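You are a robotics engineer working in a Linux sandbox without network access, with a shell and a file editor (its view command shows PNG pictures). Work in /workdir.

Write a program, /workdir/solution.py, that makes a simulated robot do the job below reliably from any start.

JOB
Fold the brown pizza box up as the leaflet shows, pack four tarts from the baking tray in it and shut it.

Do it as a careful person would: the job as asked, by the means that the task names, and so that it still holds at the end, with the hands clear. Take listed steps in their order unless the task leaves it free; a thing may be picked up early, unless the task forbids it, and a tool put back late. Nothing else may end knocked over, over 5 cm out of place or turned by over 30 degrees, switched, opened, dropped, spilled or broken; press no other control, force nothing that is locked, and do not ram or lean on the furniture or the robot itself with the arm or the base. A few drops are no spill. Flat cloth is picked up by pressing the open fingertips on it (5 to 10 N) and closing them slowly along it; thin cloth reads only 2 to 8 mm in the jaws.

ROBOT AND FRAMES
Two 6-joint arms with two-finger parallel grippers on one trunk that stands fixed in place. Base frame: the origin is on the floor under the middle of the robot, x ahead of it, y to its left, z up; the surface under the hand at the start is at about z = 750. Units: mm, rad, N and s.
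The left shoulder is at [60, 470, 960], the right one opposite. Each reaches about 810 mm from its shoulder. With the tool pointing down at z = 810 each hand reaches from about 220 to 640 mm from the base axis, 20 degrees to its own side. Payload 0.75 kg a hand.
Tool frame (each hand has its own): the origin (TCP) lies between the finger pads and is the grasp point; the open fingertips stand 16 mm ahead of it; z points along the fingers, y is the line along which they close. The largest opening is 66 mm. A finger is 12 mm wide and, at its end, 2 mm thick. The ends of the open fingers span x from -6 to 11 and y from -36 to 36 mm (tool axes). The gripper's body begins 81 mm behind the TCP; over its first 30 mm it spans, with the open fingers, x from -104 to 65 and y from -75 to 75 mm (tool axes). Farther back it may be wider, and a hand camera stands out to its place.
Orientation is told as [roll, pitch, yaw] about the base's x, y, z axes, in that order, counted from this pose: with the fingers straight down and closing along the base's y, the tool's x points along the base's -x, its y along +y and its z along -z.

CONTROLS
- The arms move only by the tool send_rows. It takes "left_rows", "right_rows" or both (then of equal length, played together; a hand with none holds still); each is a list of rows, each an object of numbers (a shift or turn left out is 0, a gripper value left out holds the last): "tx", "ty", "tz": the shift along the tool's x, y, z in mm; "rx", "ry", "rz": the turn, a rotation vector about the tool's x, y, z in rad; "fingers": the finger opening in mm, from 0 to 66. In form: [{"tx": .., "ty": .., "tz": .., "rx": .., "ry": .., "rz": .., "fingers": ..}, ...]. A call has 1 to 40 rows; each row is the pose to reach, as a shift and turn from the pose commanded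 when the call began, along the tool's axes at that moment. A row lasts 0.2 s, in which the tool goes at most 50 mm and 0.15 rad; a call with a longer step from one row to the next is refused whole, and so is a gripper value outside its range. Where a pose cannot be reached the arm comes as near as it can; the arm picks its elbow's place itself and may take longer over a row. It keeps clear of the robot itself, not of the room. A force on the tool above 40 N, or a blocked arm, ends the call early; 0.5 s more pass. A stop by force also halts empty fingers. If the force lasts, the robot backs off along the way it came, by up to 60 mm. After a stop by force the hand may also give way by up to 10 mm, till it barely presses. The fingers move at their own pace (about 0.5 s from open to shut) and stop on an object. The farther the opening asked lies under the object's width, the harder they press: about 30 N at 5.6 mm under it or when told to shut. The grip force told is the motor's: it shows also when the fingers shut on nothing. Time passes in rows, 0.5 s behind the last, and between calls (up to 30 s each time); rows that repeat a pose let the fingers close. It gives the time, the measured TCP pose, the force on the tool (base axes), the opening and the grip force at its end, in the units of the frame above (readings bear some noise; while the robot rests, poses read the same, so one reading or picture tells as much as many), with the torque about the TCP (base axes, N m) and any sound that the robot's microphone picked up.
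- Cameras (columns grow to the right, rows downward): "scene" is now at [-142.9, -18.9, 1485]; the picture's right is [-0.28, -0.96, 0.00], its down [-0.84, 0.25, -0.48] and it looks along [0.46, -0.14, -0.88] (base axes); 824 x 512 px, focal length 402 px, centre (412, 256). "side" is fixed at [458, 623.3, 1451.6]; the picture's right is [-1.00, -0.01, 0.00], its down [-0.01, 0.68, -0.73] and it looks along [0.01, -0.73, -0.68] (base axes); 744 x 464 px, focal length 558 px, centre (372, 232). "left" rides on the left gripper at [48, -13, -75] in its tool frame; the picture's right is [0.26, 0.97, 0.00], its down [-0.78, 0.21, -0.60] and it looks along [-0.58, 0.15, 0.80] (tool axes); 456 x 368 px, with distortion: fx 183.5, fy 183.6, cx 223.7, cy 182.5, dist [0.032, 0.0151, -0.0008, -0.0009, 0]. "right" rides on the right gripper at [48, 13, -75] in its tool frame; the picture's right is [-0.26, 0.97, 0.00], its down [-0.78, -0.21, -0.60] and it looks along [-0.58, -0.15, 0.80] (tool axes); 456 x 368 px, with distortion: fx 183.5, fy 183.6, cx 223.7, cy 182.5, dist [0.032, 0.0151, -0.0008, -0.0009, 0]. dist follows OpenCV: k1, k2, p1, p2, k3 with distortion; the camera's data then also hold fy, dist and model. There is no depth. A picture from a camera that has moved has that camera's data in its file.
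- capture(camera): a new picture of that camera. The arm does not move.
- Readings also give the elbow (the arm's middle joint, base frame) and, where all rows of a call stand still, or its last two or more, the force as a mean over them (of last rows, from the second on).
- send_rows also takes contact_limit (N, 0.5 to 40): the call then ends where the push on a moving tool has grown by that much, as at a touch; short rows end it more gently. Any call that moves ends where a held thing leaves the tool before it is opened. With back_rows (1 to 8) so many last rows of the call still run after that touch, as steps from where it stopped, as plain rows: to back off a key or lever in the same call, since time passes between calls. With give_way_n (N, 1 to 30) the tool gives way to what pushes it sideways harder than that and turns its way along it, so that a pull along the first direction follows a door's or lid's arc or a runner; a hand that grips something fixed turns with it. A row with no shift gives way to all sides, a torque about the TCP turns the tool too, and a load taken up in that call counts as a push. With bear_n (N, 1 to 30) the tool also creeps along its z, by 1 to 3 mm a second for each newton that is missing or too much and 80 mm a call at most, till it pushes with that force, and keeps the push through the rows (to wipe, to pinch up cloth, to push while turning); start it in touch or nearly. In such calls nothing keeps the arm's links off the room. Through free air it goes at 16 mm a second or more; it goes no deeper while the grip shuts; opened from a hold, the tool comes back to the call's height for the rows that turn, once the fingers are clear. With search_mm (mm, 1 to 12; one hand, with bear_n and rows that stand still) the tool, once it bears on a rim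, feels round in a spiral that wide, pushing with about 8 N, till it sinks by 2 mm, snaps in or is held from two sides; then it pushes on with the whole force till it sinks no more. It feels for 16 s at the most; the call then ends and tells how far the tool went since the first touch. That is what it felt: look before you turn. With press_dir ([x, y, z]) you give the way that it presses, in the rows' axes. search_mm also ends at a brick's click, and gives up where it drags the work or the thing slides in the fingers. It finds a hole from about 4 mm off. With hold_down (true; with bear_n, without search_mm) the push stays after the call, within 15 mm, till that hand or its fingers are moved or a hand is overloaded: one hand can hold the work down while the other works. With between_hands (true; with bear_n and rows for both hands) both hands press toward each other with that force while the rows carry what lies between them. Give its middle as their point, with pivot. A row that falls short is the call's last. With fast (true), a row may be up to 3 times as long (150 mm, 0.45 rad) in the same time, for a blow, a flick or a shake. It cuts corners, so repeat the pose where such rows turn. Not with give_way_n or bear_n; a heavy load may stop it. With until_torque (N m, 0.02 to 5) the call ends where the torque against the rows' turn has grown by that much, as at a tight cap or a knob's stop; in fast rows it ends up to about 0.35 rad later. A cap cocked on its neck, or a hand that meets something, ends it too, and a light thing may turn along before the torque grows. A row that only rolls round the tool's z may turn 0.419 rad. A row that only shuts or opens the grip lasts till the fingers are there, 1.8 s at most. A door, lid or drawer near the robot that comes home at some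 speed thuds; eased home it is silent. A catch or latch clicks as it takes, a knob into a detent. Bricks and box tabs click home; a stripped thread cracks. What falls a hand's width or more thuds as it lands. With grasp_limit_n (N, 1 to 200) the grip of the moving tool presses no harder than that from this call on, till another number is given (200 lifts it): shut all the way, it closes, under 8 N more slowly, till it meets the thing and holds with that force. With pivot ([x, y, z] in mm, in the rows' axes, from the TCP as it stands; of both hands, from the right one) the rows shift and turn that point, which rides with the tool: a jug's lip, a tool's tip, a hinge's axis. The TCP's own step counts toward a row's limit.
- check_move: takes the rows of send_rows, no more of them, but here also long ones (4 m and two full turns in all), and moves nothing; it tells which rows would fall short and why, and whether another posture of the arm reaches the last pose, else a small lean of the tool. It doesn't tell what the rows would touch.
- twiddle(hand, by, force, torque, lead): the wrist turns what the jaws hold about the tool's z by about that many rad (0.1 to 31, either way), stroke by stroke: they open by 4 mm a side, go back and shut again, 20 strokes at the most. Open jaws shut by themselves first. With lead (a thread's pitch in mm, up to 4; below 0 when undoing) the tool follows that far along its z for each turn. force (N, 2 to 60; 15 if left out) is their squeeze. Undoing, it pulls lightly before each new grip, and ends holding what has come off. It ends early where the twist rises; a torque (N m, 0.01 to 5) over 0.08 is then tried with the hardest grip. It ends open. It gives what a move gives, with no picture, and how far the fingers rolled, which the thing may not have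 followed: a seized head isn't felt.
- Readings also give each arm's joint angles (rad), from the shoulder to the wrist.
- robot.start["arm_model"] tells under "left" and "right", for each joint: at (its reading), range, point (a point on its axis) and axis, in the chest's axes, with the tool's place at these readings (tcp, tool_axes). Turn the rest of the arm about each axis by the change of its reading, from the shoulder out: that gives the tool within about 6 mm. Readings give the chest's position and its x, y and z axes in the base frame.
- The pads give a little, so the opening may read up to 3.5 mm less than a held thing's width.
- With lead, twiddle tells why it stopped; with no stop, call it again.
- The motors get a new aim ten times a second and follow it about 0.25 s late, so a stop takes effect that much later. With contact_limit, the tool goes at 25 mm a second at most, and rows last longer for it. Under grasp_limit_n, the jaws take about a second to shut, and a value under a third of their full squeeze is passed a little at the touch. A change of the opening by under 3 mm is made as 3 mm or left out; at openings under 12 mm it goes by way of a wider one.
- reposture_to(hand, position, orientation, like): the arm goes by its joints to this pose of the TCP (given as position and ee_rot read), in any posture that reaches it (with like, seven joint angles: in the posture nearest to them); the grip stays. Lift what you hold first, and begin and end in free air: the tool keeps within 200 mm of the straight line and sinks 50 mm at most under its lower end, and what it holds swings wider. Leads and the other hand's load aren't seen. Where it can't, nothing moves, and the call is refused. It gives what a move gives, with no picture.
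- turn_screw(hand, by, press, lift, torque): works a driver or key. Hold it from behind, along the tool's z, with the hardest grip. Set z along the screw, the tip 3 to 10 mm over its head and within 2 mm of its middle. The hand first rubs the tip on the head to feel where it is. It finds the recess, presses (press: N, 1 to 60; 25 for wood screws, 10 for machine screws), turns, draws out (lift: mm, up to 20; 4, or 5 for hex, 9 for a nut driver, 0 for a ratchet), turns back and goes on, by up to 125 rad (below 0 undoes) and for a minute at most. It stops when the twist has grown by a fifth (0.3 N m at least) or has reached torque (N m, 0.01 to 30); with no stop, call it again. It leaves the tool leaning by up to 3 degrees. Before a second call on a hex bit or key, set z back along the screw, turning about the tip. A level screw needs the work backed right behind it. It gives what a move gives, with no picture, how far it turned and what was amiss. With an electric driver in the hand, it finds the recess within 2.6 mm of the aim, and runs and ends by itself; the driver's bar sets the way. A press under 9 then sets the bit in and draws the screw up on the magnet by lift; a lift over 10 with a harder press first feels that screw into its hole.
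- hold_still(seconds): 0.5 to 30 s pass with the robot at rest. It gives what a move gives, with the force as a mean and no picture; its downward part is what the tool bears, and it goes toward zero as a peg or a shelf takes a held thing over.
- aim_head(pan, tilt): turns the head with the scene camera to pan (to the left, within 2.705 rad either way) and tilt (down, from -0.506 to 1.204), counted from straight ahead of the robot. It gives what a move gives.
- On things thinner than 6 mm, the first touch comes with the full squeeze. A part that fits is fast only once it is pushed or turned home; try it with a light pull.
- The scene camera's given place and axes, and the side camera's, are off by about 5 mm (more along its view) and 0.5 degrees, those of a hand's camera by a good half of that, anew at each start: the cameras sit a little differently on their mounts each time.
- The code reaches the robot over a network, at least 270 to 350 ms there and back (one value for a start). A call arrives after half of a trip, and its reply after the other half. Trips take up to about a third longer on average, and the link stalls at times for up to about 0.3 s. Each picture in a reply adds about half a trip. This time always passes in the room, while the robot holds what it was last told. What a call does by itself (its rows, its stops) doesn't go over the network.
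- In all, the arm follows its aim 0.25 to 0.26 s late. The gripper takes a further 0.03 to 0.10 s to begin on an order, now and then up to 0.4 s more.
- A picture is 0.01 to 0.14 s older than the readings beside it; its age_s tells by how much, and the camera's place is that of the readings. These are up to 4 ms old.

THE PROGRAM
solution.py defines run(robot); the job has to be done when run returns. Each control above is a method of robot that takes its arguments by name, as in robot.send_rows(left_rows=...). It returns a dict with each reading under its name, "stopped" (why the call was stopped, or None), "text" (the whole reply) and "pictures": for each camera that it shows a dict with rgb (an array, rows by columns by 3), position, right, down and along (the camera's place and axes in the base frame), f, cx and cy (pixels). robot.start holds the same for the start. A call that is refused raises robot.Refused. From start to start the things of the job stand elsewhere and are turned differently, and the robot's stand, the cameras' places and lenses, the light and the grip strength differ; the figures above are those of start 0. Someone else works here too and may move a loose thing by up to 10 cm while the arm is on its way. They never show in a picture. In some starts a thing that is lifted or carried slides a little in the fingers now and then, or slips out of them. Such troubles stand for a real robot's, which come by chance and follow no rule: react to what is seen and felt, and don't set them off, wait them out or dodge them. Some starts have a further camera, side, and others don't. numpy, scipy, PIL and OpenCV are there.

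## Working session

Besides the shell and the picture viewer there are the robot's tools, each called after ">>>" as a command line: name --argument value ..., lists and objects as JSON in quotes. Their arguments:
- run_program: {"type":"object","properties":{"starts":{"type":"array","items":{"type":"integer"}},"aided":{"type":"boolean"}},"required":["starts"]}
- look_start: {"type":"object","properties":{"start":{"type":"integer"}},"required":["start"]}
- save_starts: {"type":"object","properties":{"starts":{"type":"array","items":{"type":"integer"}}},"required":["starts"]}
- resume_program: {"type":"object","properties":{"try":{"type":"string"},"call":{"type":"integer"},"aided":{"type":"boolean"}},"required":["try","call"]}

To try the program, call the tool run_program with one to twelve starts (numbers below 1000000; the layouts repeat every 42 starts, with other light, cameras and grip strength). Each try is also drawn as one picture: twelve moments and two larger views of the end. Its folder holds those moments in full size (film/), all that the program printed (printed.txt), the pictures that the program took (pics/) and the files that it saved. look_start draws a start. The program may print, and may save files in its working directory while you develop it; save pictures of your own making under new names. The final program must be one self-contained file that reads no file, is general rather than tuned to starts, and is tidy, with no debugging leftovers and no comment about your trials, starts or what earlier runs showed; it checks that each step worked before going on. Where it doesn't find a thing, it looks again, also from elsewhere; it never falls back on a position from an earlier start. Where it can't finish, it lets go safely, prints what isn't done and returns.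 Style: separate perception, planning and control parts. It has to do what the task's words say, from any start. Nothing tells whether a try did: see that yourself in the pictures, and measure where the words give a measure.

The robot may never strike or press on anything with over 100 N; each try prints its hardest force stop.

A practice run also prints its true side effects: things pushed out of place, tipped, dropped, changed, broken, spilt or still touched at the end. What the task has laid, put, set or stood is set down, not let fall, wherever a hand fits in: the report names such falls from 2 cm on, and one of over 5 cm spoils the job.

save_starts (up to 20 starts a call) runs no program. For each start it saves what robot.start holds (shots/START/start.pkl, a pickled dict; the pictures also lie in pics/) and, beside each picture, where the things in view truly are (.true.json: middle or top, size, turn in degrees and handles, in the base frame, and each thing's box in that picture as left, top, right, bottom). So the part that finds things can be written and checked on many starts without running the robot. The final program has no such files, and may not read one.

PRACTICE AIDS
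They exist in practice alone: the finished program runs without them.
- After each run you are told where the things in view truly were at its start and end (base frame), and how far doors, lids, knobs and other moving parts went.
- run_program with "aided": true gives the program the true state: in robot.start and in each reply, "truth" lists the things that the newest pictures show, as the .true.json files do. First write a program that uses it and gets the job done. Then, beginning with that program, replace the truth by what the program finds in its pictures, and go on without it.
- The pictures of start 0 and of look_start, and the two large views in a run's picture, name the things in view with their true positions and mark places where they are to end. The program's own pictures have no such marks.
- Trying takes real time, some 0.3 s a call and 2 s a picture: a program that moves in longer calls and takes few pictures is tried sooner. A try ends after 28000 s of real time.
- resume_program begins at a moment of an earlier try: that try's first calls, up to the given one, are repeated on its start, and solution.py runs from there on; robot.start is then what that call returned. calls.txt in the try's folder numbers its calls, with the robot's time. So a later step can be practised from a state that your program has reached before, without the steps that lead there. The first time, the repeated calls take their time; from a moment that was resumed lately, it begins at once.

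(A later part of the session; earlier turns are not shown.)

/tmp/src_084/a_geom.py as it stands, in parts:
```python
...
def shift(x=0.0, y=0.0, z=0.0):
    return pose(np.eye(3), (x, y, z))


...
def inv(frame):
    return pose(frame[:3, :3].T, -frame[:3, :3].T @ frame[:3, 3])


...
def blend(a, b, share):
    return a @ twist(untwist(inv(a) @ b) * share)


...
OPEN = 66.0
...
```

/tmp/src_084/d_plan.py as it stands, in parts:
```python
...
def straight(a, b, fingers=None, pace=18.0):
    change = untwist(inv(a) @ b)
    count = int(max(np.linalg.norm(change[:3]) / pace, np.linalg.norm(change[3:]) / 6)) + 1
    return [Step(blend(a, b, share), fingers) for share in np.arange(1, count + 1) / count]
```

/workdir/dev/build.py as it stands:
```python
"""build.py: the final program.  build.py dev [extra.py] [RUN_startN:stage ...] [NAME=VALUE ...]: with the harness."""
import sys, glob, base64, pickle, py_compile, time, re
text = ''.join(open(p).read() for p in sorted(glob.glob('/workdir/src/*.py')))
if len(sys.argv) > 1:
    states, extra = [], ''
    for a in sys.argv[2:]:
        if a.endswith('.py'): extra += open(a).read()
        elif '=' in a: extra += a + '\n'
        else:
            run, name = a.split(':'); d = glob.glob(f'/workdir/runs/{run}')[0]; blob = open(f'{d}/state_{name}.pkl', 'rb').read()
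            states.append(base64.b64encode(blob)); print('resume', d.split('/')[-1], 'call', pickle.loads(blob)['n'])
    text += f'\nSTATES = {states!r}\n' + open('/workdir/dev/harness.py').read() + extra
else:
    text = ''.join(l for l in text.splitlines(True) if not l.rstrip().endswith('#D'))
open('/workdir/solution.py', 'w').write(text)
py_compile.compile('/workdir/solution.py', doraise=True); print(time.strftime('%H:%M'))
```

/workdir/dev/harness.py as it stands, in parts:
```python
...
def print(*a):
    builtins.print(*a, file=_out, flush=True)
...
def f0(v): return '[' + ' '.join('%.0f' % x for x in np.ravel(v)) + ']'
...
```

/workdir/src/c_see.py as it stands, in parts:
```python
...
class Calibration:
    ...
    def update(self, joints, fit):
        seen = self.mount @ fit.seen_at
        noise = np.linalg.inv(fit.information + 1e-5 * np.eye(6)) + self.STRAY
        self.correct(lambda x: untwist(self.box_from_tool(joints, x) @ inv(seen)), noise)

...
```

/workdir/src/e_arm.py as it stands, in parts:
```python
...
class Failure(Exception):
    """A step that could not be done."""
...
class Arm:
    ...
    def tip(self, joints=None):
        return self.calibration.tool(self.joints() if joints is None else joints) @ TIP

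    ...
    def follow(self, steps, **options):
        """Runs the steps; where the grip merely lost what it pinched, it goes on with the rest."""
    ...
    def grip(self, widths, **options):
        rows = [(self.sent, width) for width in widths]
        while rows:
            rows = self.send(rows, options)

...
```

```bash
cd /workdir && cat src/c_see.py
```

```text
# ==========================================================================
# Perception
# ==========================================================================

class View:
    """One picture with its camera."""

    def __init__(self, picture):
        self.frame = pose(square_up([picture[k] for k in ('right', 'down', 'along')]), picture['position'])
        self.focal = np.array([picture['f'], picture.get('fy', picture['f'])])
        self.centre = np.array([picture['cx'], picture['cy']]) - 0.5
        self.distortion = np.array(picture.get('dist', np.zeros(5)), float)
        self.image = cv2.GaussianBlur(np.asarray(picture['rgb'], np.float32), (0, 0), 0.6)
        self.size = np.array(self.image.shape[1::-1])
        self.blinds = []

    def project(self, points):
        depth = np.maximum(points[..., 2], 1e-3)
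        x, y = points[..., 0] / depth, points[..., 1] / depth
        k1, k2, p1, p2, k3 = self.distortion
        r2 = np.minimum(x * x + y * y, 9)
        k = 1 + r2 * (k1 + r2 * (k2 + r2 * k3))
        bent = [x * k + 2 * p1 * x * y + p2 * (r2 + 2 * x * x), y * k + p1 * (r2 + 2 * y * y) + 2 * p2 * x * y]
        return np.clip(np.stack(bent, -1) * self.focal + self.centre, -9999, 9999)

    def mask_fingers(self, mount, width):
        """Notes, for each finger, the planes through the camera that bound what it hides."""
        back = inv(mount)
        self.blinds = []
        for sign in (1, -1):
            within = apply(back, (2, sign * (width / 2 + 5), 0))
            planes = [np.cross(apply(back, start), back[:3, :3] @ way)
                      for start, way, _, _ in finger_lines(sign, width)]
            self.blinds.append(unit(np.array([plane * np.sign(plane @ within) for plane in planes])))

    def shows(self, points, margin=3):
        pixels = self.project(points)
        shown = (points[..., 2] > 20) & ((pixels > margin) & (pixels < self.size - 1 - margin)).all(-1)
        for planes in self.blinds:
            shown &= (unit(points) @ planes.T).min(-1) < -margin / self.focal[0]
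        return shown

    def sample(self, pixels, image=None):
        pixels = pixels.astype(np.float32)
        return cv2.remap(self.image if image is None else image, pixels[..., 0], pixels[..., 1], cv2.INTER_LINEAR)

    def normals(self, points, along, outward):
        """Pixels of edge points, the edges' outward normals there, and their pixels per mm."""
        pixels = self.project(points)
        run = self.project(points + along) - pixels
        normal = unit(run[:, ::-1] * (1, -1))
        normal *= np.sign(np.sum(normal * (self.project(points + outward) - pixels), 1))[:, None]
        return pixels, normal, np.linalg.norm(run, axis=1)


def warmth(colour):
    return (colour[..., 0] - colour[..., 2]) / (colour[..., 0] + colour[..., 2] + 30)


def brightness(colour):
    return colour.sum(-1)


def card_to_ground(inner, outer):
    """How clearly brown card gives way to a paler, colder ground."""
    likely = ((brightness(outer) > 0.62 * brightness(inner)) & (brightness(inner) > 40)
              & (inner[..., 2] > 0.3 * inner[..., 0]))
    return likely * (warmth(inner) - warmth(outer)) / 0.07


def dark_to_light(inner, outer):
    return (brightness(outer) - brightness(inner)) / (brightness(outer) + brightness(inner) + 30) / 0.25


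def find_edges(view, pixels, normals, reach, contrast):
    """Offsets along the normals of the clearest steps in colour, and whether each is clear enough."""
    steps = np.arange(-reach - 3, reach + 3.01, 0.5)
    profile = view.sample(pixels[:, None] + normals[:, None] * steps[None, :, None])
    smooth = cv2.blur(profile, (3, 1))
    inner, outer, steps = smooth[:, 1:-11], smooth[:, 11:-1], steps[6:-6]
    score = contrast(inner, outer) * (1 - 0.4 * (steps / reach) ** 2)
    rows, best = np.arange(len(pixels)), score.argmax(1)
    inner, outer = inner[rows, best], outer[rows, best]
    window = profile[rows[:, None], best[:, None] + np.arange(1, 12)]
    mix = np.einsum('nkc,nc->nk', window - outer[:, None], inner - outer)
    mix /= np.sum((inner - outer) ** 2, 1)[:, None] + 1e-6
    return steps[best] - 2.75 + 0.5 * np.clip(mix, 0, 1).sum(1), score[rows, best] > 1


def robust_step(jacobian, offsets, found, scale, prior, at):
    """A step that moves edges onto their offsets, the pictures' information, and what is left over."""
    step = np.zeros(len(at))
    for _ in range(6):
        weights = found / (1 + ((offsets - jacobian @ step) / scale) ** 2) ** 2 / (3 * scale ** 2)
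        information = jacobian.T @ (jacobian * weights[:, None])
        step = np.linalg.solve(information + prior, jacobian.T @ (weights * offsets) - prior @ at)
    return step, information, offsets - jacobian @ step


def finger_lines(sign, width):
    """The outline of a fingertip in the tool frame: each line's start, way, outward side and clear stretch."""
    return (((8.8, sign * (width / 2 + 1), 16), (0.163, sign * 0.567, -1), (1, 0, 0), range(2, 23, 2)),
            ((-1.3, sign * width / 2, 16), (1, 0, 0), (0, -sign, 0), range(2, 9)),
            ((-1.3, sign * width / 2, 16), (-0.35, sign * 0.095, -1), (-1, 0, 0), range(2, 23, 2)))


def find_mount(view, stated):
    """Where a hand camera sits on its tool, from the open fingertips in its picture; None if unclear."""
    rows = [(np.add(start, np.multiply(way, s)), way, outward)
            for sign in (1, -1) for start, way, outward, stretch in finger_lines(sign, OPEN) for s in stretch]
    points, along, outward = np.array(rows, float).transpose(1, 0, 2)
    back = inv(stated)
    for ahead in (0, -8, 8):
        offset = ahead * stated[:3, 2]
        for reach in (14, 8, 4, 3):
            pixels, normals, _ = view.normals(apply(back, points - offset), along @ stated[:3, :3],
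                                              outward @ stated[:3, :3])
            offsets, found = find_edges(view, pixels, normals, reach, dark_to_light)
            jacobian = slopes(lambda x: np.sum(view.project(apply(back, points - x)) * normals, 1), offset)
            step, _, left = robust_step(jacobian, offsets, found, max(0.6, reach / 3), np.eye(3) / 64, offset)
            offset += step
        if (found & (np.abs(left) < 0.8)).reshape(2, -1).mean(1).min() > 0.7:
            return shift(*offset) @ stated
    return None


def tint(view):
    """Each pixel's warmth over that of the white table, and its brightness as a share of the table's."""
    blue = view.image[..., 2]
    table = np.median(view.image[blue >= np.percentile(blue, 88)], axis=0)
    return warmth(view.image) - warmth(table), brightness(view.image) / brightness(table)


def card_map(view):
    """1 where the picture shows card, -1 where it shows the table, 0 where it shows something else."""
    warm, light = tint(view)
    card = np.clip((warm - 0.1) / 0.04, -1, 1)
    return (card * np.where(card > 0, (warm < 0.33) & (light > 0.15), light > 0.5)).astype(np.float32)


def box_probes(eye, folds):
    """Points on the card (sign 1) and on the table round it (sign -1), as seen from an eye in the box frame."""
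    frames = panel_frames(folds)
    grid = np.mgrid[-170:171:17, -385:230:17].reshape(2, -1).T.astype(float)
    ring = np.array([(cos(a), sin(a), 0) for a in range(0, 360, 45)])
    on_card = np.vstack([apply(frames[name], np.insert(grid[inside(panel.outline, grid)], 2, CARD, 1))
                         for name, panel in PANELS.items()])
    ground = np.insert(grid, 2, 0, 1)

    def covered(points, radius):
        return np.array([np.isfinite(ray_hits(frames, eye, points + radius * r).min(0)) for r in ring])

    on_card = on_card[covered(on_card, 4).all(0) & ~covered(on_card, 40).all(0)]
    ground = ground[~covered(ground, 4).any(0) & covered(ground, 32).any(0)]
    return np.vstack([on_card, ground]), np.r_[np.ones(len(on_card)), -np.ones(len(ground))]


def search_box(view, camera, guess, folds, reach, reach_turn):
    """The box's frame on the table that best explains where the picture shows card, and how well (up to 1)."""
    card, back = card_map(view), inv(camera)
    best = None
    for gap, gap_turn in ((14, 7), (4, 2)):
        points, signs = box_probes(apply(inv(guess), camera[:3, 3]), folds)
        line = np.arange(-(reach // gap), reach // gap + 1) * gap
        moves = np.array([(x, y, 0) for x in line for y in line], float)
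        best = (-np.inf,)
        for angle in np.arange(-(reach_turn // gap_turn), reach_turn // gap_turn + 1) * gap_turn:
            turned = guess @ turn(z=angle)
            seen = apply(back @ turned, points) + (moves @ back[:3, :3].T)[:, None]
            shown = view.shows(seen)
            votes = (view.sample(view.project(seen), card) * shown) @ signs
            scores = votes / (shown.sum(1) + 40) - np.linalg.norm(moves, axis=1) * 2e-4 - abs(angle) * 4e-4
            if scores.max() > best[0]:
                best = scores.max(), shift(*moves[scores.argmax()]) @ turned
        guess, reach, reach_turn = best[1], 16, 8
    return guess, best[0]


Outline = namedtuple('Outline', 'panels points pixels normals')


def box_outline(view, seen_at, folds):
    """The card's edges that should stand out against the table; seen_at is the box in the camera's frame."""
    frames = panel_frames(folds)
    panels = EDGES[:, 0].astype(int)
    maps = np.array(list(frames.values()))[panels]
    flat = np.c_[EDGES[:, 1:3], np.full(len(panels), CARD / 2)]
    points = np.einsum('nij,nj->ni', maps[:, :3, :3], flat) + maps[:, :3, 3]
    along, face = np.einsum('nij,nj->ni', maps[:, :3, :2], EDGES[:, 3:5]), maps[:, :3, 2]
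    eye = inv(seen_at)[:3, 3]
    distance = np.linalg.norm(points - eye, axis=1)
    outward = unit(np.cross(along, points - eye))
    outward *= np.sign(np.sum(outward * np.cross(along, face), 1))[:, None]
    hits = ray_hits(frames, eye, points)
    hits[panels, np.arange(len(panels))] = np.inf
    good = hits.min(0) > 1 - 2.5 / distance
    skin = np.sign(np.sum(outward * face, 1)) * CARD / 2
    flat[:, 2] += skin
    points += face * skin[:, None]
    pixel = distance / view.focal[0]
    for gap in (1.5, 3.5):
        good &= np.isinf(ray_hits(frames, eye, points + outward * (gap * pixel)[:, None]).min(0))
    points = apply(seen_at, points)
    pixels, normals, scale = view.normals(points, along @ seen_at[:3, :3].T, outward @ seen_at[:3, :3].T)
    good &= view.shows(points, 4) & (scale * pixel > 0.25)
    return Outline(panels[good], flat[good], pixels[good], normals[good])


Fit = namedtuple('Fit', 'seen_at shape information matched missed surprise')


def clarity(fit):
    """Near 1 where the picture shows all the edges that it should, below 0 where a fifth of them are missing."""
    return (fit.matched - 4 * fit.missed) / (fit.matched + fit.missed + 20) if fit else -np.inf


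class Shape:
    """The angles of the creases that have been bent, and their covariance."""

    def __init__(self, folds=(), doubt=np.zeros((0, 0))):
        self.folds, self.doubt = dict(folds), doubt

    def guessing(self, guess, spread):
        folds = {**self.folds, **guess}
        doubt = np.pad(self.doubt, (0, len(folds) - len(self.folds))) + 0.5 * np.eye(len(folds))
        for number, name in enumerate(folds):
            if name in guess:
                doubt[number] = doubt[:, number] = 0
                doubt[number, number] = spread ** 2
        return Shape(folds, doubt)


def fit_box(view, seen_at, pivot, doubt, shape, reaches=(22, 14, 9, 5, 3, 3)):
    """Adjusts the box's place in the camera's frame (as a twist about the pivot, with covariance
    doubt) and its shape, till the outline lies on the picture's edges."""
    prior = np.linalg.inv(block_diag(doubt, shape.doubt))
    change = np.zeros(len(prior))

    def state(x):
        bent = {name: angle + by for (name, angle), by in zip(shape.folds.items(), x[6:])}
        return pivot @ twist(x) @ inv(pivot) @ seen_at, bent

    def across(x):
        place, bent = state(x)
        maps = (place @ np.array(list(panel_frames(bent).values())))[outline.panels]
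        points = np.einsum('nij,nj->ni', maps[:, :3, :3], outline.points) + maps[:, :3, 3]
        return np.sum(view.project(points) * outline.normals, 1)

    for reach in reaches:
        outline = box_outline(view, *state(change))
        if len(outline.panels) < 12:
            return None
        offsets, found = find_edges(view, outline.pixels, outline.normals, reach, card_to_ground)
        step, information, left = robust_step(slopes(across, change), offsets, found,
                                              max(0.8, reach / 4), prior, change)
        change = change + step
    matched = found & (np.abs(left) < 1.5)
    lit = brightness(view.sample(outline.pixels[:, None] + outline.normals[:, None] * [[[-3], [3]]]))
    hidden = lit[:, 1] < 0.65 * np.median(lit[:, 0])
    total = np.linalg.inv(information + prior)
    place, bent = state(change)
    return Fit(place, Shape(bent, total[6:, 6:]), np.linalg.inv(total[:6, :6]) - prior[:6, :6],
               int(matched.sum()), int((~matched & ~hidden).sum()), change[:6] @ prior[:6, :6] @ change[:6])


class Calibration:
    """A Kalman filter over an arm's joint offsets (6), its tool offset (6) and the box's place (x, y, z, yaw)."""
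    STRAY = np.diag(np.square([0.8, 0.8, 0.8, 0.25, 0.25, 0.25]))

    def __init__(self, chain, mount):
        self.chain, self.mount = chain, mount
        self.state = np.r_[np.zeros(14), TABLE, 0]
        self.doubt = np.diag(np.square([0.5, 1, 1.5, 2.5, 2.5, 3, 10, 10, 6, 2, 2, 2, 0, 0, 1.5, 0]))
        home = chain.frame(chain.zero)
        self.correct(lambda x: (self.tool(chain.zero, x) - home)[:3, 3], np.eye(3) * 5.0 ** 2)

    def tool(self, joints, state=None):
        state = self.state if state is None else state
        return self.chain.frame(joints + np.radians(state[:6])) @ twist(state[6:12])

    def joints(self, tool, near):
        """The joint readings at which the tool truly is at this frame, and what they miss it by."""
        offsets = np.radians(self.state[:6])
        joints, miss = self.chain.solve(tool @ inv(twist(self.state[6:12])), near + offsets)
        return joints - offsets, miss

    def remount(self, mount):
        """Takes a better place of the camera on the tool; where the looks so far have put the camera, it stays."""
        self.state[6:12] = untwist(twist(self.state[6:12]) @ self.mount @ inv(mount))
        self.mount = mount

    def box(self, state=None):
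        state = self.state if state is None else state
        return shift(*state[12:15]) @ turn(z=state[15])

    def expect_box(self, frame, spread, spread_turn):
        loose = [12, 13, 15]
        self.state[loose] = frame[0, 3], frame[1, 3], heading(frame)
        self.doubt[loose] = self.doubt[:, loose] = 0
        self.doubt[loose, loose] = np.square([spread, spread, spread_turn])

    def box_from_tool(self, joints, state=None):
        return inv(self.tool(joints, state)) @ self.box(state)

    def predict(self, joints):
        """The box in the camera's frame, and the covariance of that as a twist about the tool."""
        now = self.box_from_tool(joints)
        jacobian = slopes(lambda x: untwist(self.box_from_tool(joints, x) @ inv(now)), self.state)
        return inv(self.mount) @ now, jacobian @ self.doubt @ jacobian.T + self.STRAY

    def update(self, joints, fit):
        seen = self.mount @ fit.seen_at
        noise = np.linalg.inv(fit.information + 1e-5 * np.eye(6)) + self.STRAY
        self.correct(lambda x: untwist(self.box_from_tool(joints, x) @ inv(seen)), noise)

    def correct(self, error, noise):
        state = self.state
        for _ in range(3):
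            jacobian = slopes(error, state)
            gain = self.doubt @ jacobian.T @ np.linalg.inv(jacobian @ self.doubt @ jacobian.T + noise)
            state = self.state - gain @ (error(state) + jacobian @ (self.state - state))
        self.state = state
        self.doubt = self.doubt - gain @ jacobian @ self.doubt
        self.doubt = (self.doubt + self.doubt.T) / 2


TART_RADIUS, TART_HEIGHT, TART_TOP = 25.5, 20.0, TABLE + 24


def yellowness(colour):
    lesser = np.minimum(colour[..., 0], colour[..., 1])
    return (lesser - colour[..., 2]) / (lesser + colour[..., 2] + 20)


def level_map(view, camera, image, corner, size, height, gap):
    """An image resampled on a level grid of the base frame: the grid, its values and where the picture shows it."""
    grid = np.dstack([*np.mgrid[:size[0]:gap, :size[1]:gap], np.zeros(np.ceil(np.divide(size, gap)).astype(int))])
    grid += (*corner, height)
    points = apply(inv(camera), grid)
    return grid, view.sample(view.project(points), image), view.shows(points)


def find_tarts(view, camera):
    """The middles of the tarts' tops, clearest first: discs that are yellower than what is round them."""
    grid, yellow, shown = level_map(view, camera, yellowness(view.image), (210, -480), (490, 860), TART_TOP, 2)
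    radius = np.hypot(*np.mgrid[-17:18, -17:18]) * 2

    def mean(kernel):
        kernel = (kernel / kernel.sum()).astype(np.float32)
        share = cv2.filter2D(shown.astype(np.float32), -1, kernel, borderType=cv2.BORDER_CONSTANT)
        return cv2.filter2D(yellow * shown, -1, kernel, borderType=cv2.BORDER_CONSTANT) / (share + 0.01), share

    (disc, share), (ring, _) = mean(radius < TART_RADIUS - 2), mean((radius > TART_RADIUS + 1) & (radius < 34))
    score, tarts = (disc - ring) * (share > 0.7), []
    while score.max() > 0.145:
        best = np.unravel_index(score.argmax(), score.shape)
        tarts.append(grid[best])
        SC.append(round(float(score[best]), 2))  #D
        score[np.linalg.norm(grid - grid[best], axis=-1) < 1.6 * TART_RADIUS] = 0
    return tarts


def pastry_to_ground(inner, outer):
    return (warmth(inner) - warmth(outer)) / 0.12


def fit_tart(view, camera, middle):
    """The middle of a tart's top, from its rim in a near picture; None if the rim is unclear."""
    outward = np.array([(cos(a), sin(a), 0) for a in range(0, 360, 6)])
    back, offset = inv(camera), np.zeros(3)
    along = np.cross((0, 0, 1), outward) @ camera[:3, :3]

    def rim(x):
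        return apply(back, middle + (x[0], x[1], 0) + outward * (TART_RADIUS + x[2]))

    for reach in (8, 5, 3):
        pixels, normals, _ = view.normals(rim(offset), along, outward @ camera[:3, :3])
        offsets, found = find_edges(view, pixels, normals, reach, pastry_to_ground)
        found &= view.shows(rim(offset), 5)
        jacobian = slopes(lambda x: np.sum(view.project(rim(x)) * normals, 1), offset)
        step, _, left = robust_step(jacobian, offsets, found, max(1.5, reach / 3), np.diag([0.02, 0.02, 0.5]), offset)
        offset += step
    return middle + (offset[0], offset[1], 0) if (found & (np.abs(left) < 2.5)).mean() > 0.4 else None


def table_edge(view):
    """The x of the table's front edge: the farthest long line at which the picture darkens toward the robot."""
    grid, light, shown = level_map(view, view.frame, tint(view)[1], (180, -700), (260, 1000), TABLE, 2)
    rise = np.median((light[6:] - light[:-6]) / (light[6:] + 0.05) * shown[6:] * shown[:-6], axis=1)
    return grid[:-6, 0, 0][rise > 0.12].max(initial=grid[0, 0, 0])
```

```bash
cd /workdir && cat > dev/z3.py <<'EOF'
_put, _run = put, run
INJ = {}
def put(arm, way):
    INJ['n'] = INJ.get('n', -1) + 1
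    if 'mode' not in INJ or INJ.get('done') or INJ['n'] < INJ['k'] or arm.taken_at is None:
        return _put(arm, way)
    INJ['done'] = True
    start, mode = arm.tip(arm.aim), INJ['mode']
    if arm.name == 'left': legs = [blend(start, way[0], 0.5)]
    elif mode == 0: legs = [shift(8, -8) @ start]
    elif mode == 1: legs = [blend(start, way[0], 0.5)]
    elif mode == 2: legs = way[:2]
    elif mode == 3: legs = way[:3]
    elif mode == 4: legs = way[:2] + [blend(way[1], way[2], 0.3)]
    else: legs = way[:2] + [blend(way[1], way[2], 0.65)]
    arm.follow([s for a, b in zip([start] + legs, legs) for s in straight(a, b)])
    print(arm.robot.n, 'INJECT mode', mode, arm.name, 'put', INJ['n'], f0((inv(arm.box) @ arm.tip())[:3, 3]))
    arm.grip([OPEN] * 4); arm.grip([0.0] * 3)
    arm.taken_at = None
    raise Failure('the arm was stopped: injected, left the tool')
def run(robot):
    b = [t for t in robot.start.get('truth', []) if t['name'] == 'brown pizza box']
    if b:
        h = int(abs(b[0]['centre'][0] * 7 + b[0]['centre'][1] * 13))
        INJ.update(mode=h % 6, k=(h // 6) % 4); print('plan', INJ)
    _run(robot)
EOF
python3 dev/build.py dev dev/z3.py MAX_TROUBLES=12 PEEK=False && awk 'length>120' src/*.py | grep -v '#D' | head; timeout 550 python3 dev/dry.py 3 2>&1 | tail -25
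```

```text
10:09
3 453 TROUBLE the arm was stopped: injected, left the tool put:2274 < put:55 < pack:1931 < pack_tarts:2098
3 476 TROUBLE a tart is out of reach hand_over:1915 < pack_tarts:2097
3 494 TROUBLE a tart is out of reach hand_over:1915 < pack_tarts:2097
3 513 TROUBLE a tart is out of reach hand_over:1915 < pack_tarts:2097
3 532 TROUBLE a tart is out of reach hand_over:1915 < pack_tarts:2097
3 551 TROUBLE a tart is out of reach hand_over:1915 < pack_tarts:2097
3 570 TROUBLE a tart is out of reach hand_over:1915 < pack_tarts:2097
3 589 TROUBLE a tart is out of reach hand_over:1915 < pack_tarts:2097
FAILED packing the tarts
3 FAILED packing the tarts
Traceback (most recent call last):
  File "/workdir/dev/dry.py", line 67, in <module>
    os.chdir('/tmp'); f = Fake(); g['run'](f); print(S, 'sim time %.0f' % f.t)
                                  ~~~~~~~~^^^
  File "<string>", line 2280, in run
  File "<string>", line 2251, in run
  File "<string>", line 2219, in save
_pickle.PicklingError: Can't pickle <class 'Dev'>: attribute lookup Dev on builtins failed
```

```bash
cd /workdir && cat dev/dry.py; python3 dev/build.py dev MAX_TROUBLES=12 PEEK=False;  timeout 550 python3 dev/dry.py 3 2>&1 | tail -5
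```

```text
"""Dry run of solution.py (dev build) against a kinematic stand-in to catch slips of the pen and poses out of reach."""
import pickle, sys, numpy as np, json, glob, os
g = {'DRY': 1}; exec(open('/workdir/solution.py').read(), g); shift, turn, apply, inv = (g[k] for k in ('shift', 'turn', 'apply', 'inv'))
S = sys.argv[1]; st = pickle.load(open('/workdir/shots/%s/start.pkl' % S, 'rb'))
truth = [t for f in glob.glob('/workdir/shots/%s/pics/*.true.json' % S) for t in json.load(open(f))['things']]
loose = [np.array([*p, 774.0]) for p in np.unique([t['centre'][:2] for t in truth if t['name'] == 'tart'], axis=0)]
rng = np.random.default_rng(int(S)); least = {}
class Fake:
    class Refused(Exception): pass
    def __init__(s):
        s.start = dict(st, truth=truth); s.t = 0; s.r = dict(s.start)
        s.K = {h: g['Chain'](st['arm_model'][h], np.array(st['chest position'])) for h in ('left', 'right')}
        s.q = {h: s.K[h].zero.copy() for h in s.K}; s.cmd = {h: s.K[h].tool for h in s.K}; s.w = {h: 66. for h in s.K}; s.tart = False
        if g.get('STATES'):
            for h, d in pickle.loads(g['base64'].b64decode(g['STATES'][0]))['arms'].items():
                s.K[h].__dict__.update(d['chain']); s.q[h] = d['aim']; s.cmd[h] = d['sent'] if d['sent'] is not None else s.K[h].tool
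    def reply(s):
        r = dict(s.r, stopped=None, text='click', time=s.t)
        for h in s.K:
            T = s.cmd[h]; r[h + '_position'] = T[:3, 3]; r[h + '_ee_rot'] = g['Rotation'].from_matrix((T @ g['DOWN'])[:3, :3]).as_euler('xyz')
            r[h + '_joint angles'] = np.insert(s.q[h], 2, 0); r[h + '_width'] = max(s.w[h], 50 * s.tart)
        return r
    def go(s, h, T):
        s.cmd[h] = T; s.q[h], miss = s.K[h].solve(T, s.q[h]); lo, hi = s.K[h].limits.T
        if miss > 1 or (s.q[h] < lo).any() or (s.q[h] > hi).any() or s.q[h][2] < 0.35 or abs(s.q[h][4]) < 0.1:
            where = ' '.join(f.name for f in g['traceback'].extract_stack() if f.filename == '<string>' and f.name not in ('run', 'exp', 'carry_out', 'call', 'send', 'follow', 'work', 'repeat', '<lambda>'))
            if where not in least: print(S, '!! edge', h, np.round(s.q[h], 2), '%.0f' % miss, where)
            least[where] = 1
    def reposture_to(s, hand, position, orientation, like=None):
        s.go(hand, g['pose'](g['Rotation'].from_euler('xyz', orientation).as_matrix() @ g['DOWN'][:3, :3], position)); s.t += 1.5; return s.reply()
    def send_rows(s, **k):
        if 'grasp_limit_n' in k: s.tart = k['grasp_limit_n'] < 6
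        for h in s.K:
            rows = k.get(h + '_rows'); A = s.cmd[h]; L = A
            for row in rows or []:
                T = A @ g['twist']([row['tx'], row['ty'], row['tz'], *np.degrees([row['rx'], row['ry'], row['rz']])])
                d = g['untwist'](g['inv'](L) @ T); assert np.linalg.norm(d[:3]) <= 50 and np.linalg.norm(d[3:]) <= 8.59, d
                assert 0 <= row.get('fingers', 0) <= 66, row
                s.go(h, T); L = T; s.w[h] = row.get('fingers', s.w[h]); s.t += .2
        s.t += .9; return s.reply()
    def capture(s, camera): s.t += .4; return {'pictures': {camera: s.start['pictures'][camera]}, 'text': ''}
    def hold_still(s, seconds): s.t += seconds; return s.reply()
    def aim_head(s, **k): return s.reply()
def look(s, arm, spread=8):
    s.robot.capture(camera='right'); s.shape = s.shape.guessing(s.guesses[-1], 5); s.guesses = [{}]; arm.box = s.box; return g['Fit'](0, 0, 0, 99, 0, 0)
B = g['Bench']; B.look = look
B.note_tarts = lambda s, view: setattr(s, 'tarts', list(loose))
g['find_tarts'] = lambda v, c: loose + inside
g['fit_tart'] = lambda v, c, m: m
inside = []
_put, _pick = g['put'], g['pick']
def pick(bench, arm, tart, lean):
    _pick(bench, arm, tart, lean); loose[:] = [t for t in loose if np.linalg.norm(t - tart) > 9]; arm.bench = bench
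def put(arm, way):
    _put(arm, way); t = (way[-1] @ shift(z=-14))[:3, 3]; (inside if arm.name == 'right' else loose).append(t); del arm.bench
    if len(sys.argv) > 2: print('put', arm.name, t.round())
g['put'], g['pick'] = put, pick
_p = g['print']
g['print'] = lambda *a: _p(S, *a) if len(sys.argv) > 2 or any(k in str(x) for x in a for k in ('Traceback', 'FAIL', 'TROUBLE')) else None
g['Arm'].correct_push = lambda *a: False
g['Arm'].load = lambda s: (15.0, 0.0)

_init = g['Calibration'].__init__
def init(s, *a):
    _init(s, *a); s.state[:6] = rng.normal(size=6) * [0.3, .5, 1, 2, 2, 2]
g['Calibration'].__init__ = init
os.chdir('/tmp'); f = Fake(); g['run'](f); print(S, 'sim time %.0f' % f.t)
10:09
3 sim time 1209
```

```bash
cd /workdir && python3 dev/build.py dev dev/z3.py MAX_TROUBLES=14 PEEK=False
```

```text
10:10
```

>>> run_program --starts '[95,56,86,88,92,94,96,99,100,103,104,106]' --aided true

```text
start 95: the program ran to its end; ended at 2146 s after 895 calls; force stops 0; side effects: none; picture: runs/087_start95/film.png
truly, at the start (base frame, mm): brown pizza box middle [421.0, -241.0, 751.0], turned 148.0 degrees; tart middle [582.0, 196.0, 764.0], turned 14.0 degrees; brown pizza box inside top [420.0, -243.0, 753.0], turned 148.0 degrees; tart middle [498.0, 189.0, 764.0], turned -86.0 degrees; tart middle [504.0, 106.0, 764.0], turned -36.0 degrees; tart middle [588.0, 112.0, 764.0], turned 64.0 degrees; brown pizza box right side middle [328.0, -182.0, 751.0], turned to 0.0 degrees (shut 90.0, open 0.0); brown pizza box right front ear middle [391.0, -83.0, 751.0], turned to 0.0 degrees (shut 90.0, open 0.0); brown pizza box front wall middle [483.0, -143.0, 751.0], turned to -0.0 degrees (shut 90.0, open 0.0); brown pizza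 box right back ear middle [266.0, -279.0, 751.0], turned to 0.0 degrees (shut 90.0, open 0.0); brown pizza box wall top middle [498.0, -120.0, 751.0], turned to -0.0 degrees (shut 90.0, open 0.0); brown pizza box inner wall middle [513.0, -98.0, 751.0], turned to -0.0 degrees (shut 90.0, open 0.0); brown pizza box back wall middle [359.0, -339.0, 751.0], turned to -0.0 degrees (shut 90.0, open 0.0); baking tray middle [543.0, 151.0, 754.0], turned -86.0 degrees; brown pizza box left side middle [515.0, -301.0, 751.0], turned to -0.0 degrees (shut 90.0, open 0.0); brown pizza box left front ear middle [578.0, -201.0, 751.0], turned to -0.0 degrees (shut 90.0, open 0.0)
truly, at the end (base frame, mm): brown pizza box middle [345.0, -197.0, 751.0], turned -178.0 degrees; tart middle [320.0, -223.0, 763.0], turned -59.0 degrees; brown pizza box inside top [345.0, -199.0, 753.0], turned -178.0 degrees; tart middle [376.0, -222.0, 763.0], turned 126.0 degrees; tart middle [380.0, -160.0, 763.0], turned -118.0 degrees; tart middle [317.0, -162.0, 763.0], turned -23.0 degrees; red towel middle [416.0, 440.0, 771.0], its own corners [[446.0, 491.0, 751.0], [460.0, 377.0, 751.0], [414.0, 402.0, 787.0], [389.0, 546.0, 751.0]], 27% lying open; brown pizza box right back ear middle [289.0, -288.0, 775.0], turned to 89.4 degrees (shut 90.0, open 0.0); brown pizza box back wall middle [348.0, -290.0, 776.0], turned to 87.5 degrees (shut 90.0, open 0.0); brown pizza box left back ear middle [408.0, -283.0, 776.0], turned to 89.4 degrees (shut 90.0, open 0.0); baking tray middle [543.0, 151.0, 754.0], turned -86.0 degrees
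truly, parts that move: brown pizza box right side turns from 90 (shut) to 0 (open) degrees: 0 at the start, 0 to 141.8 on the way, 90 at the end; brown pizza box right front ear turns from 90 (shut) to 0 (open) degrees: 0 at the start, -15.8 to 150.5 on the way, 89.6 at the end; brown pizza box front wall turns from 90 (shut) to 0 (open) degrees: -0 at the start, -0.3 to 90.6 on the way, 89.4 at the end; brown pizza box right back ear turns from 90 (shut) to 0 (open) degrees: 0 at the start, -15.7 to 149.4 on the way, 89.4 at the end; brown pizza box wall top turns from 90 (shut) to 0 (open) degrees: -0 at the start, -1 to 95.1 on the way, 91.5 at the end; brown pizza box inner wall turns from 90 (shut) to 0 (open) degrees: -0 at the start, -0.6 to 153.9 on the way, 88.2 at the end; brown pizza box back wall turns from 90 (shut) to 0 (open) degrees: -0 at the start, -2.9 to 91 on the way, 87.5 at the end; brown pizza box left side turns from 90 (shut) to 0 (open) degrees: -0 at the start, -0 to 137.3 on the way, 89.5 at the end

start 56: the program ran to its end; ended at 1572 s after 680 calls; force stops 1, the hardest at 42 N; side effects: none; picture: runs/087_start56/film.png
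truly, at the start (base frame, mm): brown pizza box middle [409.0, -345.0, 751.0], turned -152.0 degrees; tart middle [371.0, -13.0, 764.0], turned 38.0 degrees; brown pizza box inside top [410.0, -347.0, 753.0], turned -152.0 degrees; tart middle [438.0, 39.0, 764.0], turned 88.0 degrees; tart middle [320.0, 54.0, 764.0], turned 138.0 degrees; tart middle [386.0, 105.0, 764.0], turned -172.0 degrees; baking tray middle [379.0, 46.0, 754.0], turned 38.0 degrees; brown pizza box left side middle [507.0, -294.0, 751.0], turned to 0.0 degrees (shut 90.0, open 0.0); brown pizza box back wall middle [463.0, -448.0, 751.0], turned to -0.0 degrees (shut 90.0, open 0.0); brown pizza box left back ear middle [560.0, -396.0, 751.0], turned to 0.0 degrees (shut 90.0, open 0.0); brown pizza box front wall middle [355.0, -243.0, 751.0], turned to -0.0 degrees (shut 90.0, open 0.0); brown pizza box right side middle [311.0, -397.0, 751.0], turned to 0.0 degrees (shut 90.0, open 0.0); brown pizza box left front ear middle [452.0, -190.0, 751.0], turned to -0.0 degrees (shut 90.0, open 0.0); brown pizza box right back ear middle [365.0, -499.0, 751.0], turned to 0.0 degrees (shut 90.0, open 0.0); brown pizza box wall top middle [343.0, -219.0, 751.0], turned to -0.0 degrees (shut 90.0, open 0.0); brown pizza box lid middle [514.0, -546.0, 751.0], turned to 0.0 degrees (shut 90.0, open 0.0)
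truly, at the end (base frame, mm): brown pizza box middle [371.0, -211.0, 751.0], turned 176.0 degrees; tart middle [338.0, -237.0, 763.0], turned 24.0 degrees; brown pizza box inside top [371.0, -212.0, 753.0], turned 176.0 degrees; tart middle [401.0, -242.0, 763.0], turned -153.0 degrees; tart middle [403.0, -178.0, 763.0], turned 68.0 degrees; tart middle [338.0, -176.0, 763.0], turned 158.0 degrees; red towel middle [366.0, 340.0, 771.0], its own corners [[396.0, 391.0, 751.0], [410.0, 277.0, 751.0], [364.0, 302.0, 787.0], [339.0, 446.0, 751.0]], 27% lying open; brown pizza box right back ear middle [306.0, -295.0, 776.0], turned to 89.4 degrees (shut 90.0, open 0.0); brown pizza box back wall middle [365.0, -303.0, 776.0], turned to 87.3 degrees (shut 90.0, open 0.0); brown pizza box left back ear middle [425.0, -303.0, 776.0], turned to 89.4 degrees (shut 90.0, open 0.0); brown pizza box lid middle [370.0, -218.0, 799.0], turned to 92.9 degrees (shut 90.0, open 0.0)
truly, parts that move: brown pizza box left side turns from 90 (shut) to 0 (open) degrees: 0 at the start, 0 to 137.5 on the way, 89.5 at the end; brown pizza box back wall turns from 90 (shut) to 0 (open) degrees: -0 at the start, -0.6 to 90.5 on the way, 87.3 at the end; brown pizza box left back ear turns from 90 (shut) to 0 (open) degrees: 0 at the start, -4.4 to 148.2 on the way, 89.4 at the end; brown pizza box front wall turns from 90 (shut) to 0 (open) degrees: -0 at the start, -0.2 to 90.6 on the way, 89.4 at the end; brown pizza box right side turns from 90 (shut) to 0 (open) degrees: 0 at the start, 0 to 142 on the way, 89.7 at the end; brown pizza box left front ear turns from 90 (shut) to 0 (open) degrees: -0 at the start, -4.2 to 148.3 on the way, 89.6 at the end; brown pizza box right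 back ear turns from 90 (shut) to 0 (open) degrees: 0 at the start, -16.4 to 148.7 on the way, 89.4 at the end; brown pizza box wall top turns from 90 (shut) to 0 (open) degrees: -0 at the start, -0.1 to 95.1 on the way, 91.6 at the end

start 86: the program ran to its end; ended at 1541 s after 653 calls; force stops 0; side effects: none; picture: runs/087_start86/film.png
truly, at the start (base frame, mm): brown pizza box middle [375.0, -146.0, 751.0], turned 164.0 degrees; tart middle [459.0, 284.0, 764.0], turned 160.0 degrees; brown pizza box inside top [374.0, -148.0, 753.0], turned 164.0 degrees; tart middle [390.0, 187.0, 764.0], turned 10.0 degrees; tart middle [376.0, 270.0, 764.0], turned 110.0 degrees; tart middle [473.0, 201.0, 764.0], turned 60.0 degrees; brown pizza box front wall middle [407.0, -35.0, 751.0], turned to -0.0 degrees (shut 90.0, open 0.0); brown pizza box right front ear middle [301.0, -2.0, 751.0], turned to -0.0 degrees (shut 90.0, open 0.0); brown pizza box wall top middle [415.0, -9.0, 751.0], turned to -0.0 degrees (shut 90.0, open 0.0); brown pizza box inner wall middle [422.0, 17.0, 751.0], turned to 0.0 degrees (shut 90.0, open 0.0); brown pizza box right side middle [268.0, -115.0, 751.0], turned to 0.0 degrees (shut 90.0, open 0.0); brown pizza box left front ear middle [514.0, -64.0, 751.0], turned to -0.0 degrees (shut 90.0, open 0.0); brown pizza box left side middle [481.0, -177.0, 751.0], turned to 0.0 degrees (shut 90.0, open 0.0); brown pizza box back wall middle [342.0, -257.0, 751.0], turned to -0.0 degrees (shut 90.0, open 0.0); baking tray middle [424.0, 236.0, 754.0], turned 10.0 degrees; brown pizza box right back ear middle [236.0, -226.0, 751.0], turned to 0.0 degrees (shut 90.0, open 0.0)
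truly, at the end (base frame, mm): brown pizza box middle [353.0, -193.0, 751.0], turned 180.0 degrees; tart middle [324.0, -216.0, 763.0], turned -22.0 degrees; brown pizza box inside top [353.0, -195.0, 753.0], turned 180.0 degrees; tart middle [378.0, -215.0, 763.0], turned 118.0 degrees; tart middle [382.0, -158.0, 763.0], turned 76.0 degrees; tart middle [323.0, -155.0, 763.0], turned 124.0 degrees; red towel middle [366.0, 490.0, 771.0], its own corners [[396.0, 541.0, 751.0], [410.0, 427.0, 751.0], [364.0, 452.0, 787.0], [339.0, 596.0, 751.0]], 27% lying open; baking tray middle [424.0, 236.0, 754.0], turned 10.0 degrees; brown pizza box right back ear middle [293.0, -281.0, 775.0], turned to 89.4 degrees (shut 90.0, open 0.0); brown pizza box back wall middle [352.0, -286.0, 776.0], turned to 87.5 degrees (shut 90.0, open 0.0); brown pizza box left back ear middle [412.0, -282.0, 776.0], turned to 89.4 degrees (shut 90.0, open 0.0)
truly, parts that move: brown pizza box front wall turns from 90 (shut) to 0 (open) degrees: -0 at the start, -0.3 to 90.6 on the way, 89.4 at the end; brown pizza box right front ear turns from 90 (shut) to 0 (open) degrees: -0 at the start, -23.1 to 150.4 on the way, 89.6 at the end; brown pizza box wall top turns from 90 (shut) to 0 (open) degrees: -0 at the start, -0.1 to 95.1 on the way, 91.7 at the end; brown pizza box inner wall turns from 90 (shut) to 0 (open) degrees: 0 at the start, -0.1 to 151.3 on the way, 87.9 at the end; brown pizza box right side turns from 90 (shut) to 0 (open) degrees: 0 at the start, 0 to 144.8 on the way, 90 at the end; brown pizza box left front ear turns from 90 (shut) to 0 (open) degrees: -0 at the start, -4.2 to 146.3 on the way, 89.6 at the end; brown pizza box left side turns from 90 (shut) to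 0 (open) degrees: 0 at the start, 0 to 137.4 on the way, 89.5 at the end; brown pizza box back wall turns from 90 (shut) to 0 (open) degrees: -0 at the start, -4.2 to 90.5 on the way, 87.5 at the end

start 88: the program ran to its end; ended at 1630 s after 668 calls; force stops 1, the hardest at 40 N; side effects: none; picture: runs/087_start88/film.png
truly, at the start (base frame, mm): brown pizza box middle [426.0, -236.0, 751.0], turned 158.0 degrees; tart middle [412.0, 24.0, 764.0], turned -124.0 degrees; brown pizza box inside top [426.0, -237.0, 753.0], turned 158.0 degrees; tart middle [410.0, 143.0, 764.0], turned -174.0 degrees; tart middle [471.0, 85.0, 764.0], turned 136.0 degrees; tart middle [352.0, 83.0, 764.0], turned -74.0 degrees; brown pizza box back wall middle [384.0, -343.0, 751.0], turned to -0.0 degrees (shut 90.0, open 0.0); baking tray middle [411.0, 84.0, 754.0], turned 136.0 degrees; brown pizza box left side middle [529.0, -276.0, 751.0], turned to 0.0 degrees (shut 90.0, open 0.0); brown pizza box right side middle [323.0, -195.0, 751.0], turned to 0.0 degrees (shut 90.0, open 0.0); brown pizza box left back ear middle [486.0, -383.0, 751.0], turned to 0.0 degrees (shut 90.0, open 0.0); brown pizza box right back ear middle [281.0, -302.0, 751.0], turned to 0.0 degrees (shut 90.0, open 0.0); brown pizza box front wall middle [469.0, -128.0, 751.0], turned to -0.0 degrees (shut 90.0, open 0.0); brown pizza box lid middle [343.0, -446.0, 751.0], turned to -0.0 degrees (shut 90.0, open 0.0); brown pizza box wall top middle [479.0, -103.0, 751.0], turned to -0.0 degrees (shut 90.0, open 0.0); brown pizza box right front ear middle [367.0, -86.0, 751.0], turned to -0.0 degrees (shut 90.0, open 0.0)
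truly, at the end (base frame, mm): brown pizza box middle [368.0, -216.0, 751.0], turned 176.0 degrees; tart middle [333.0, -243.0, 763.0], turned -137.0 degrees; brown pizza box inside top [368.0, -218.0, 753.0], turned 176.0 degrees; tart middle [394.0, -244.0, 763.0], turned 37.0 degrees; tart middle [404.0, -180.0, 763.0], turned 98.0 degrees; tart middle [343.0, -176.0, 763.0], turned 147.0 degrees; red towel middle [416.0, 390.0, 771.0], its own corners [[446.0, 441.0, 751.0], [460.0, 327.0, 751.0], [414.0, 352.0, 787.0], [389.0, 496.0, 751.0]], 27% lying open; brown pizza box right back ear middle [302.0, -299.0, 776.0], turned to 89.4 degrees (shut 90.0, open 0.0); brown pizza box back wall middle [361.0, -308.0, 776.0], turned to 87.5 degrees (shut 90.0, open 0.0); brown pizza box left back ear middle [421.0, -309.0, 776.0], turned to 89.4 degrees (shut 90.0, open 0.0); baking tray middle [411.0, 84.0, 754.0], turned 136.0 degrees; brown pizza box lid middle [367.0, -223.0, 796.0], turned to 94.7 degrees (shut 90.0, open 0.0)
truly, parts that move: brown pizza box back wall turns from 90 (shut) to 0 (open) degrees: -0 at the start, -3.6 to 90.5 on the way, 87.5 at the end; brown pizza box left side turns from 90 (shut) to 0 (open) degrees: 0 at the start, 0 to 136.1 on the way, 89.6 at the end; brown pizza box right side turns from 90 (shut) to 0 (open) degrees: 0 at the start, 0 to 142.6 on the way, 89.7 at the end; brown pizza box left back ear turns from 90 (shut) to 0 (open) degrees: 0 at the start, -2.6 to 149.8 on the way, 89.4 at the end; brown pizza box right back ear turns from 90 (shut) to 0 (open) degrees: 0 at the start, -17.8 to 149.8 on the way, 89.4 at the end; brown pizza box front wall turns from 90 (shut) to 0 (open) degrees: -0 at the start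, -0.2 to 90.6 on the way, 89.5 at the end; brown pizza box lid turns from 90 (shut) to 0 (open) degrees: -0 at the start, -1.4 to 94.7 on the way, 94.7 at the end; brown pizza box wall top turns from 90 (shut) to 0 (open) degrees: -0 at the start, -0.1 to 95.1 on the way, 91.7 at the end

start 92: the program ran to its end; ended at 1488 s after 605 calls; force stops 0; side effects: egg tart was dropped, not set down; tart was let fall 5 cm into its place; picture: runs/087_start92/film.png
truly, at the start (base frame, mm): brown pizza box middle [371.0, -208.0, 751.0], turned 170.0 degrees; tart middle [466.0, 173.0, 764.0], turned -102.0 degrees; brown pizza box inside top [371.0, -210.0, 753.0], turned 170.0 degrees; tart middle [419.0, 282.0, 764.0], turned -152.0 degrees; tart middle [497.0, 251.0, 764.0], turned 158.0 degrees; tart middle [388.0, 204.0, 764.0], turned -52.0 degrees; brown pizza box front wall middle [392.0, -94.0, 751.0], turned to -0.0 degrees (shut 90.0, open 0.0); brown pizza box right front ear middle [283.0, -73.0, 751.0], turned to -0.0 degrees (shut 90.0, open 0.0); brown pizza box right side middle [262.0, -188.0, 751.0], turned to 0.0 degrees (shut 90.0, open 0.0); brown pizza box wall top middle [397.0, -67.0, 751.0], turned to -0.0 degrees (shut 90.0, open 0.0); brown pizza box inner wall middle [401.0, -41.0, 751.0], turned to 0.0 degrees (shut 90.0, open 0.0); brown pizza box left front ear middle [501.0, -112.0, 751.0], turned to -0.0 degrees (shut 90.0, open 0.0); brown pizza box left side middle [480.0, -228.0, 751.0], turned to 0.0 degrees (shut 90.0, open 0.0); brown pizza box back wall middle [350.0, -322.0, 751.0], turned to -0.0 degrees (shut 90.0, open 0.0); brown pizza box right back ear middle [242.0, -302.0, 751.0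], turned to 0.0 degrees (shut 90.0, open 0.0); brown pizza box left back ear middle [459.0, -341.0, 751.0], turned to 0.0 degrees (shut 90.0, open 0.0)
truly, at the end (base frame, mm): brown pizza box middle [361.0, -197.0, 751.0], turned 178.0 degrees; tart middle [333.0, -166.0, 763.0], turned -80.0 degrees; tart middle [332.0, -219.0, 763.0], turned -132.0 degrees; tart middle [387.0, -220.0, 763.0], turned -102.0 degrees; tart middle [397.0, -159.0, 763.0], turned 118.0 degrees; red towel middle [366.0, 490.0, 771.0], its own corners [[396.0, 541.0, 751.0], [410.0, 427.0, 751.0], [364.0, 452.0, 787.0], [339.0, 596.0, 751.0]], 27% lying open; baking tray middle [442.0, 228.0, 754.0], turned 158.0 degrees; brown pizza box right back ear middle [297.0, -283.0, 776.0], turned to 89.4 degrees (shut 90.0, open 0.0); brown pizza box back wall middle [357.0, -290.0, 776.0], turned to 87.4 degrees (shut 90.0, open 0.0); brown pizza box left back ear middle [417.0, -288.0, 776.0], turned to 89.4 degrees (shut 90.0, open 0.0)
truly, parts that move: brown pizza box front wall turns from 90 (shut) to 0 (open) degrees: -0 at the start, -0.2 to 90.6 on the way, 89.4 at the end; brown pizza box right front ear turns from 90 (shut) to 0 (open) degrees: -0 at the start, -22 to 150.2 on the way, 89.6 at the end; brown pizza box right side turns from 90 (shut) to 0 (open) degrees: 0 at the start, 0 to 144 on the way, 89.8 at the end; brown pizza box wall top turns from 90 (shut) to 0 (open) degrees: -0 at the start, -0 to 95.1 on the way, 91.9 at the end; brown pizza box inner wall turns from 90 (shut) to 0 (open) degrees: 0 at the start, 0 to 155.2 on the way, 87.5 at the end; brown pizza box left front ear turns from 90 (shut) to 0 (open) degrees: -0 at the start, -4.5 to 151.4 on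 the way, 89.6 at the end; brown pizza box left side turns from 90 (shut) to 0 (open) degrees: 0 at the start, 0 to 137.7 on the way, 89.5 at the end; brown pizza box back wall turns from 90 (shut) to 0 (open) degrees: -0 at the start, -2.3 to 90.5 on the way, 87.4 at the end

start 94: the program ran to its end; ended at 1780 s after 760 calls; force stops 3, the hardest at 47 N; side effects: egg tart was dropped, not set down; tart was let fall 6 cm into its place; picture: runs/087_start94/film.png
truly, at the start (base frame, mm): brown pizza box middle [418.0, -247.0, 751.0], turned -162.0 degrees; tart middle [488.0, 103.0, 764.0], turned -111.0 degrees; brown pizza box inside top [418.0, -248.0, 753.0], turned -162.0 degrees; tart middle [584.0, 33.0, 764.0], turned 99.0 degrees; tart middle [571.0, 116.0, 764.0], turned 149.0 degrees; tart middle [501.0, 20.0, 764.0], turned -161.0 degrees; brown pizza box right side middle [312.0, -281.0, 751.0], turned to 0.0 degrees (shut 90.0, open 0.0); brown pizza box front wall middle [382.0, -137.0, 751.0], turned to -0.0 degrees (shut 90.0, open 0.0); brown pizza box right front ear middle [277.0, -169.0, 751.0], turned to -0.0 degrees (shut 90.0, open 0.0); brown pizza box wall top middle [374.0, -111.0, 751.0], turned to -0.0 degrees (shut 90.0, open 0.0); brown pizza box inner wall middle [366.0, -85.0, 751.0], turned to 0.0 degrees (shut 90.0, open 0.0); brown pizza box back wall middle [453.0, -357.0, 751.0], turned to -0.0 degrees (shut 90.0, open 0.0); brown pizza box right back ear middle [348.0, -390.0, 751.0], turned to 0.0 degrees (shut 90.0, open 0.0); brown pizza box left side middle [523.0, -213.0, 751.0], turned to 0.0 degrees (shut 90.0, open 0.0); brown pizza box left front ear middle [487.0, -101.0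, 751.0], turned to -0.0 degrees (shut 90.0, open 0.0); brown pizza box left back ear middle [558.0, -323.0, 751.0], turned to 0.0 degrees (shut 90.0, open 0.0)
truly, at the end (base frame, mm): brown pizza box middle [364.0, -191.0, 751.0], turned -179.0 degrees; tart middle [336.0, -216.0, 763.0], turned 179.0 degrees; brown pizza box inside top [364.0, -193.0, 753.0], turned -179.0 degrees; tart middle [393.0, -210.0, 763.0], turned -45.0 degrees; tart middle [394.0, -156.0, 763.0], turned 75.0 degrees; tart middle [333.0, -158.0, 763.0], turned 121.0 degrees; red towel middle [416.0, 390.0, 771.0], its own corners [[446.0, 441.0, 751.0], [460.0, 327.0, 751.0], [414.0, 352.0, 787.0], [389.0, 496.0, 751.0]], 27% lying open; brown pizza box right back ear middle [306.0, -281.0, 775.0], turned to 89.4 degrees (shut 90.0, open 0.0); brown pizza box back wall middle [366.0, -284.0, 776.0], turned to 86.1 degrees (shut 90.0, open 0.0); brown pizza box left back ear middle [425.0, -278.0, 776.0], turned to 89.3 degrees (shut 90.0, open 0.0); brown pizza box lid middle [364.0, -201.0, 818.0], turned to 81.2 degrees (shut 90.0, open 0.0)
truly, parts that move: brown pizza box right side turns from 90 (shut) to 0 (open) degrees: 0 at the start, 0 to 140.8 on the way, 90.3 at the end; brown pizza box front wall turns from 90 (shut) to 0 (open) degrees: -0 at the start, -0.3 to 90.6 on the way, 89.4 at the end; brown pizza box right front ear turns from 90 (shut) to 0 (open) degrees: -0 at the start, -13.2 to 144.8 on the way, 89.6 at the end; brown pizza box wall top turns from 90 (shut) to 0 (open) degrees: -0 at the start, -0 to 94.6 on the way, 92.5 at the end; brown pizza box inner wall turns from 90 (shut) to 0 (open) degrees: 0 at the start, 0 to 155.4 on the way, 86.7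 at the end; brown pizza box back wall turns from 90 (shut) to 0 (open) degrees: -0 at the start, -2.5 to 90.5 on the way, 86.1 at the end; brown pizza box right back ear turns from 90 (shut) to 0 (open) degrees: 0 at the start, -13.1 to 148.7 on the way, 89.4 at the end; brown pizza box left side turns from 90 (shut) to 0 (open) degrees: 0 at the start, 0 to 137.2 on the way, 89.5 at the end

start 96: the program ran to its end; ended at 1503 s after 598 calls; force stops 0; side effects: none; picture: runs/087_start96/film.png
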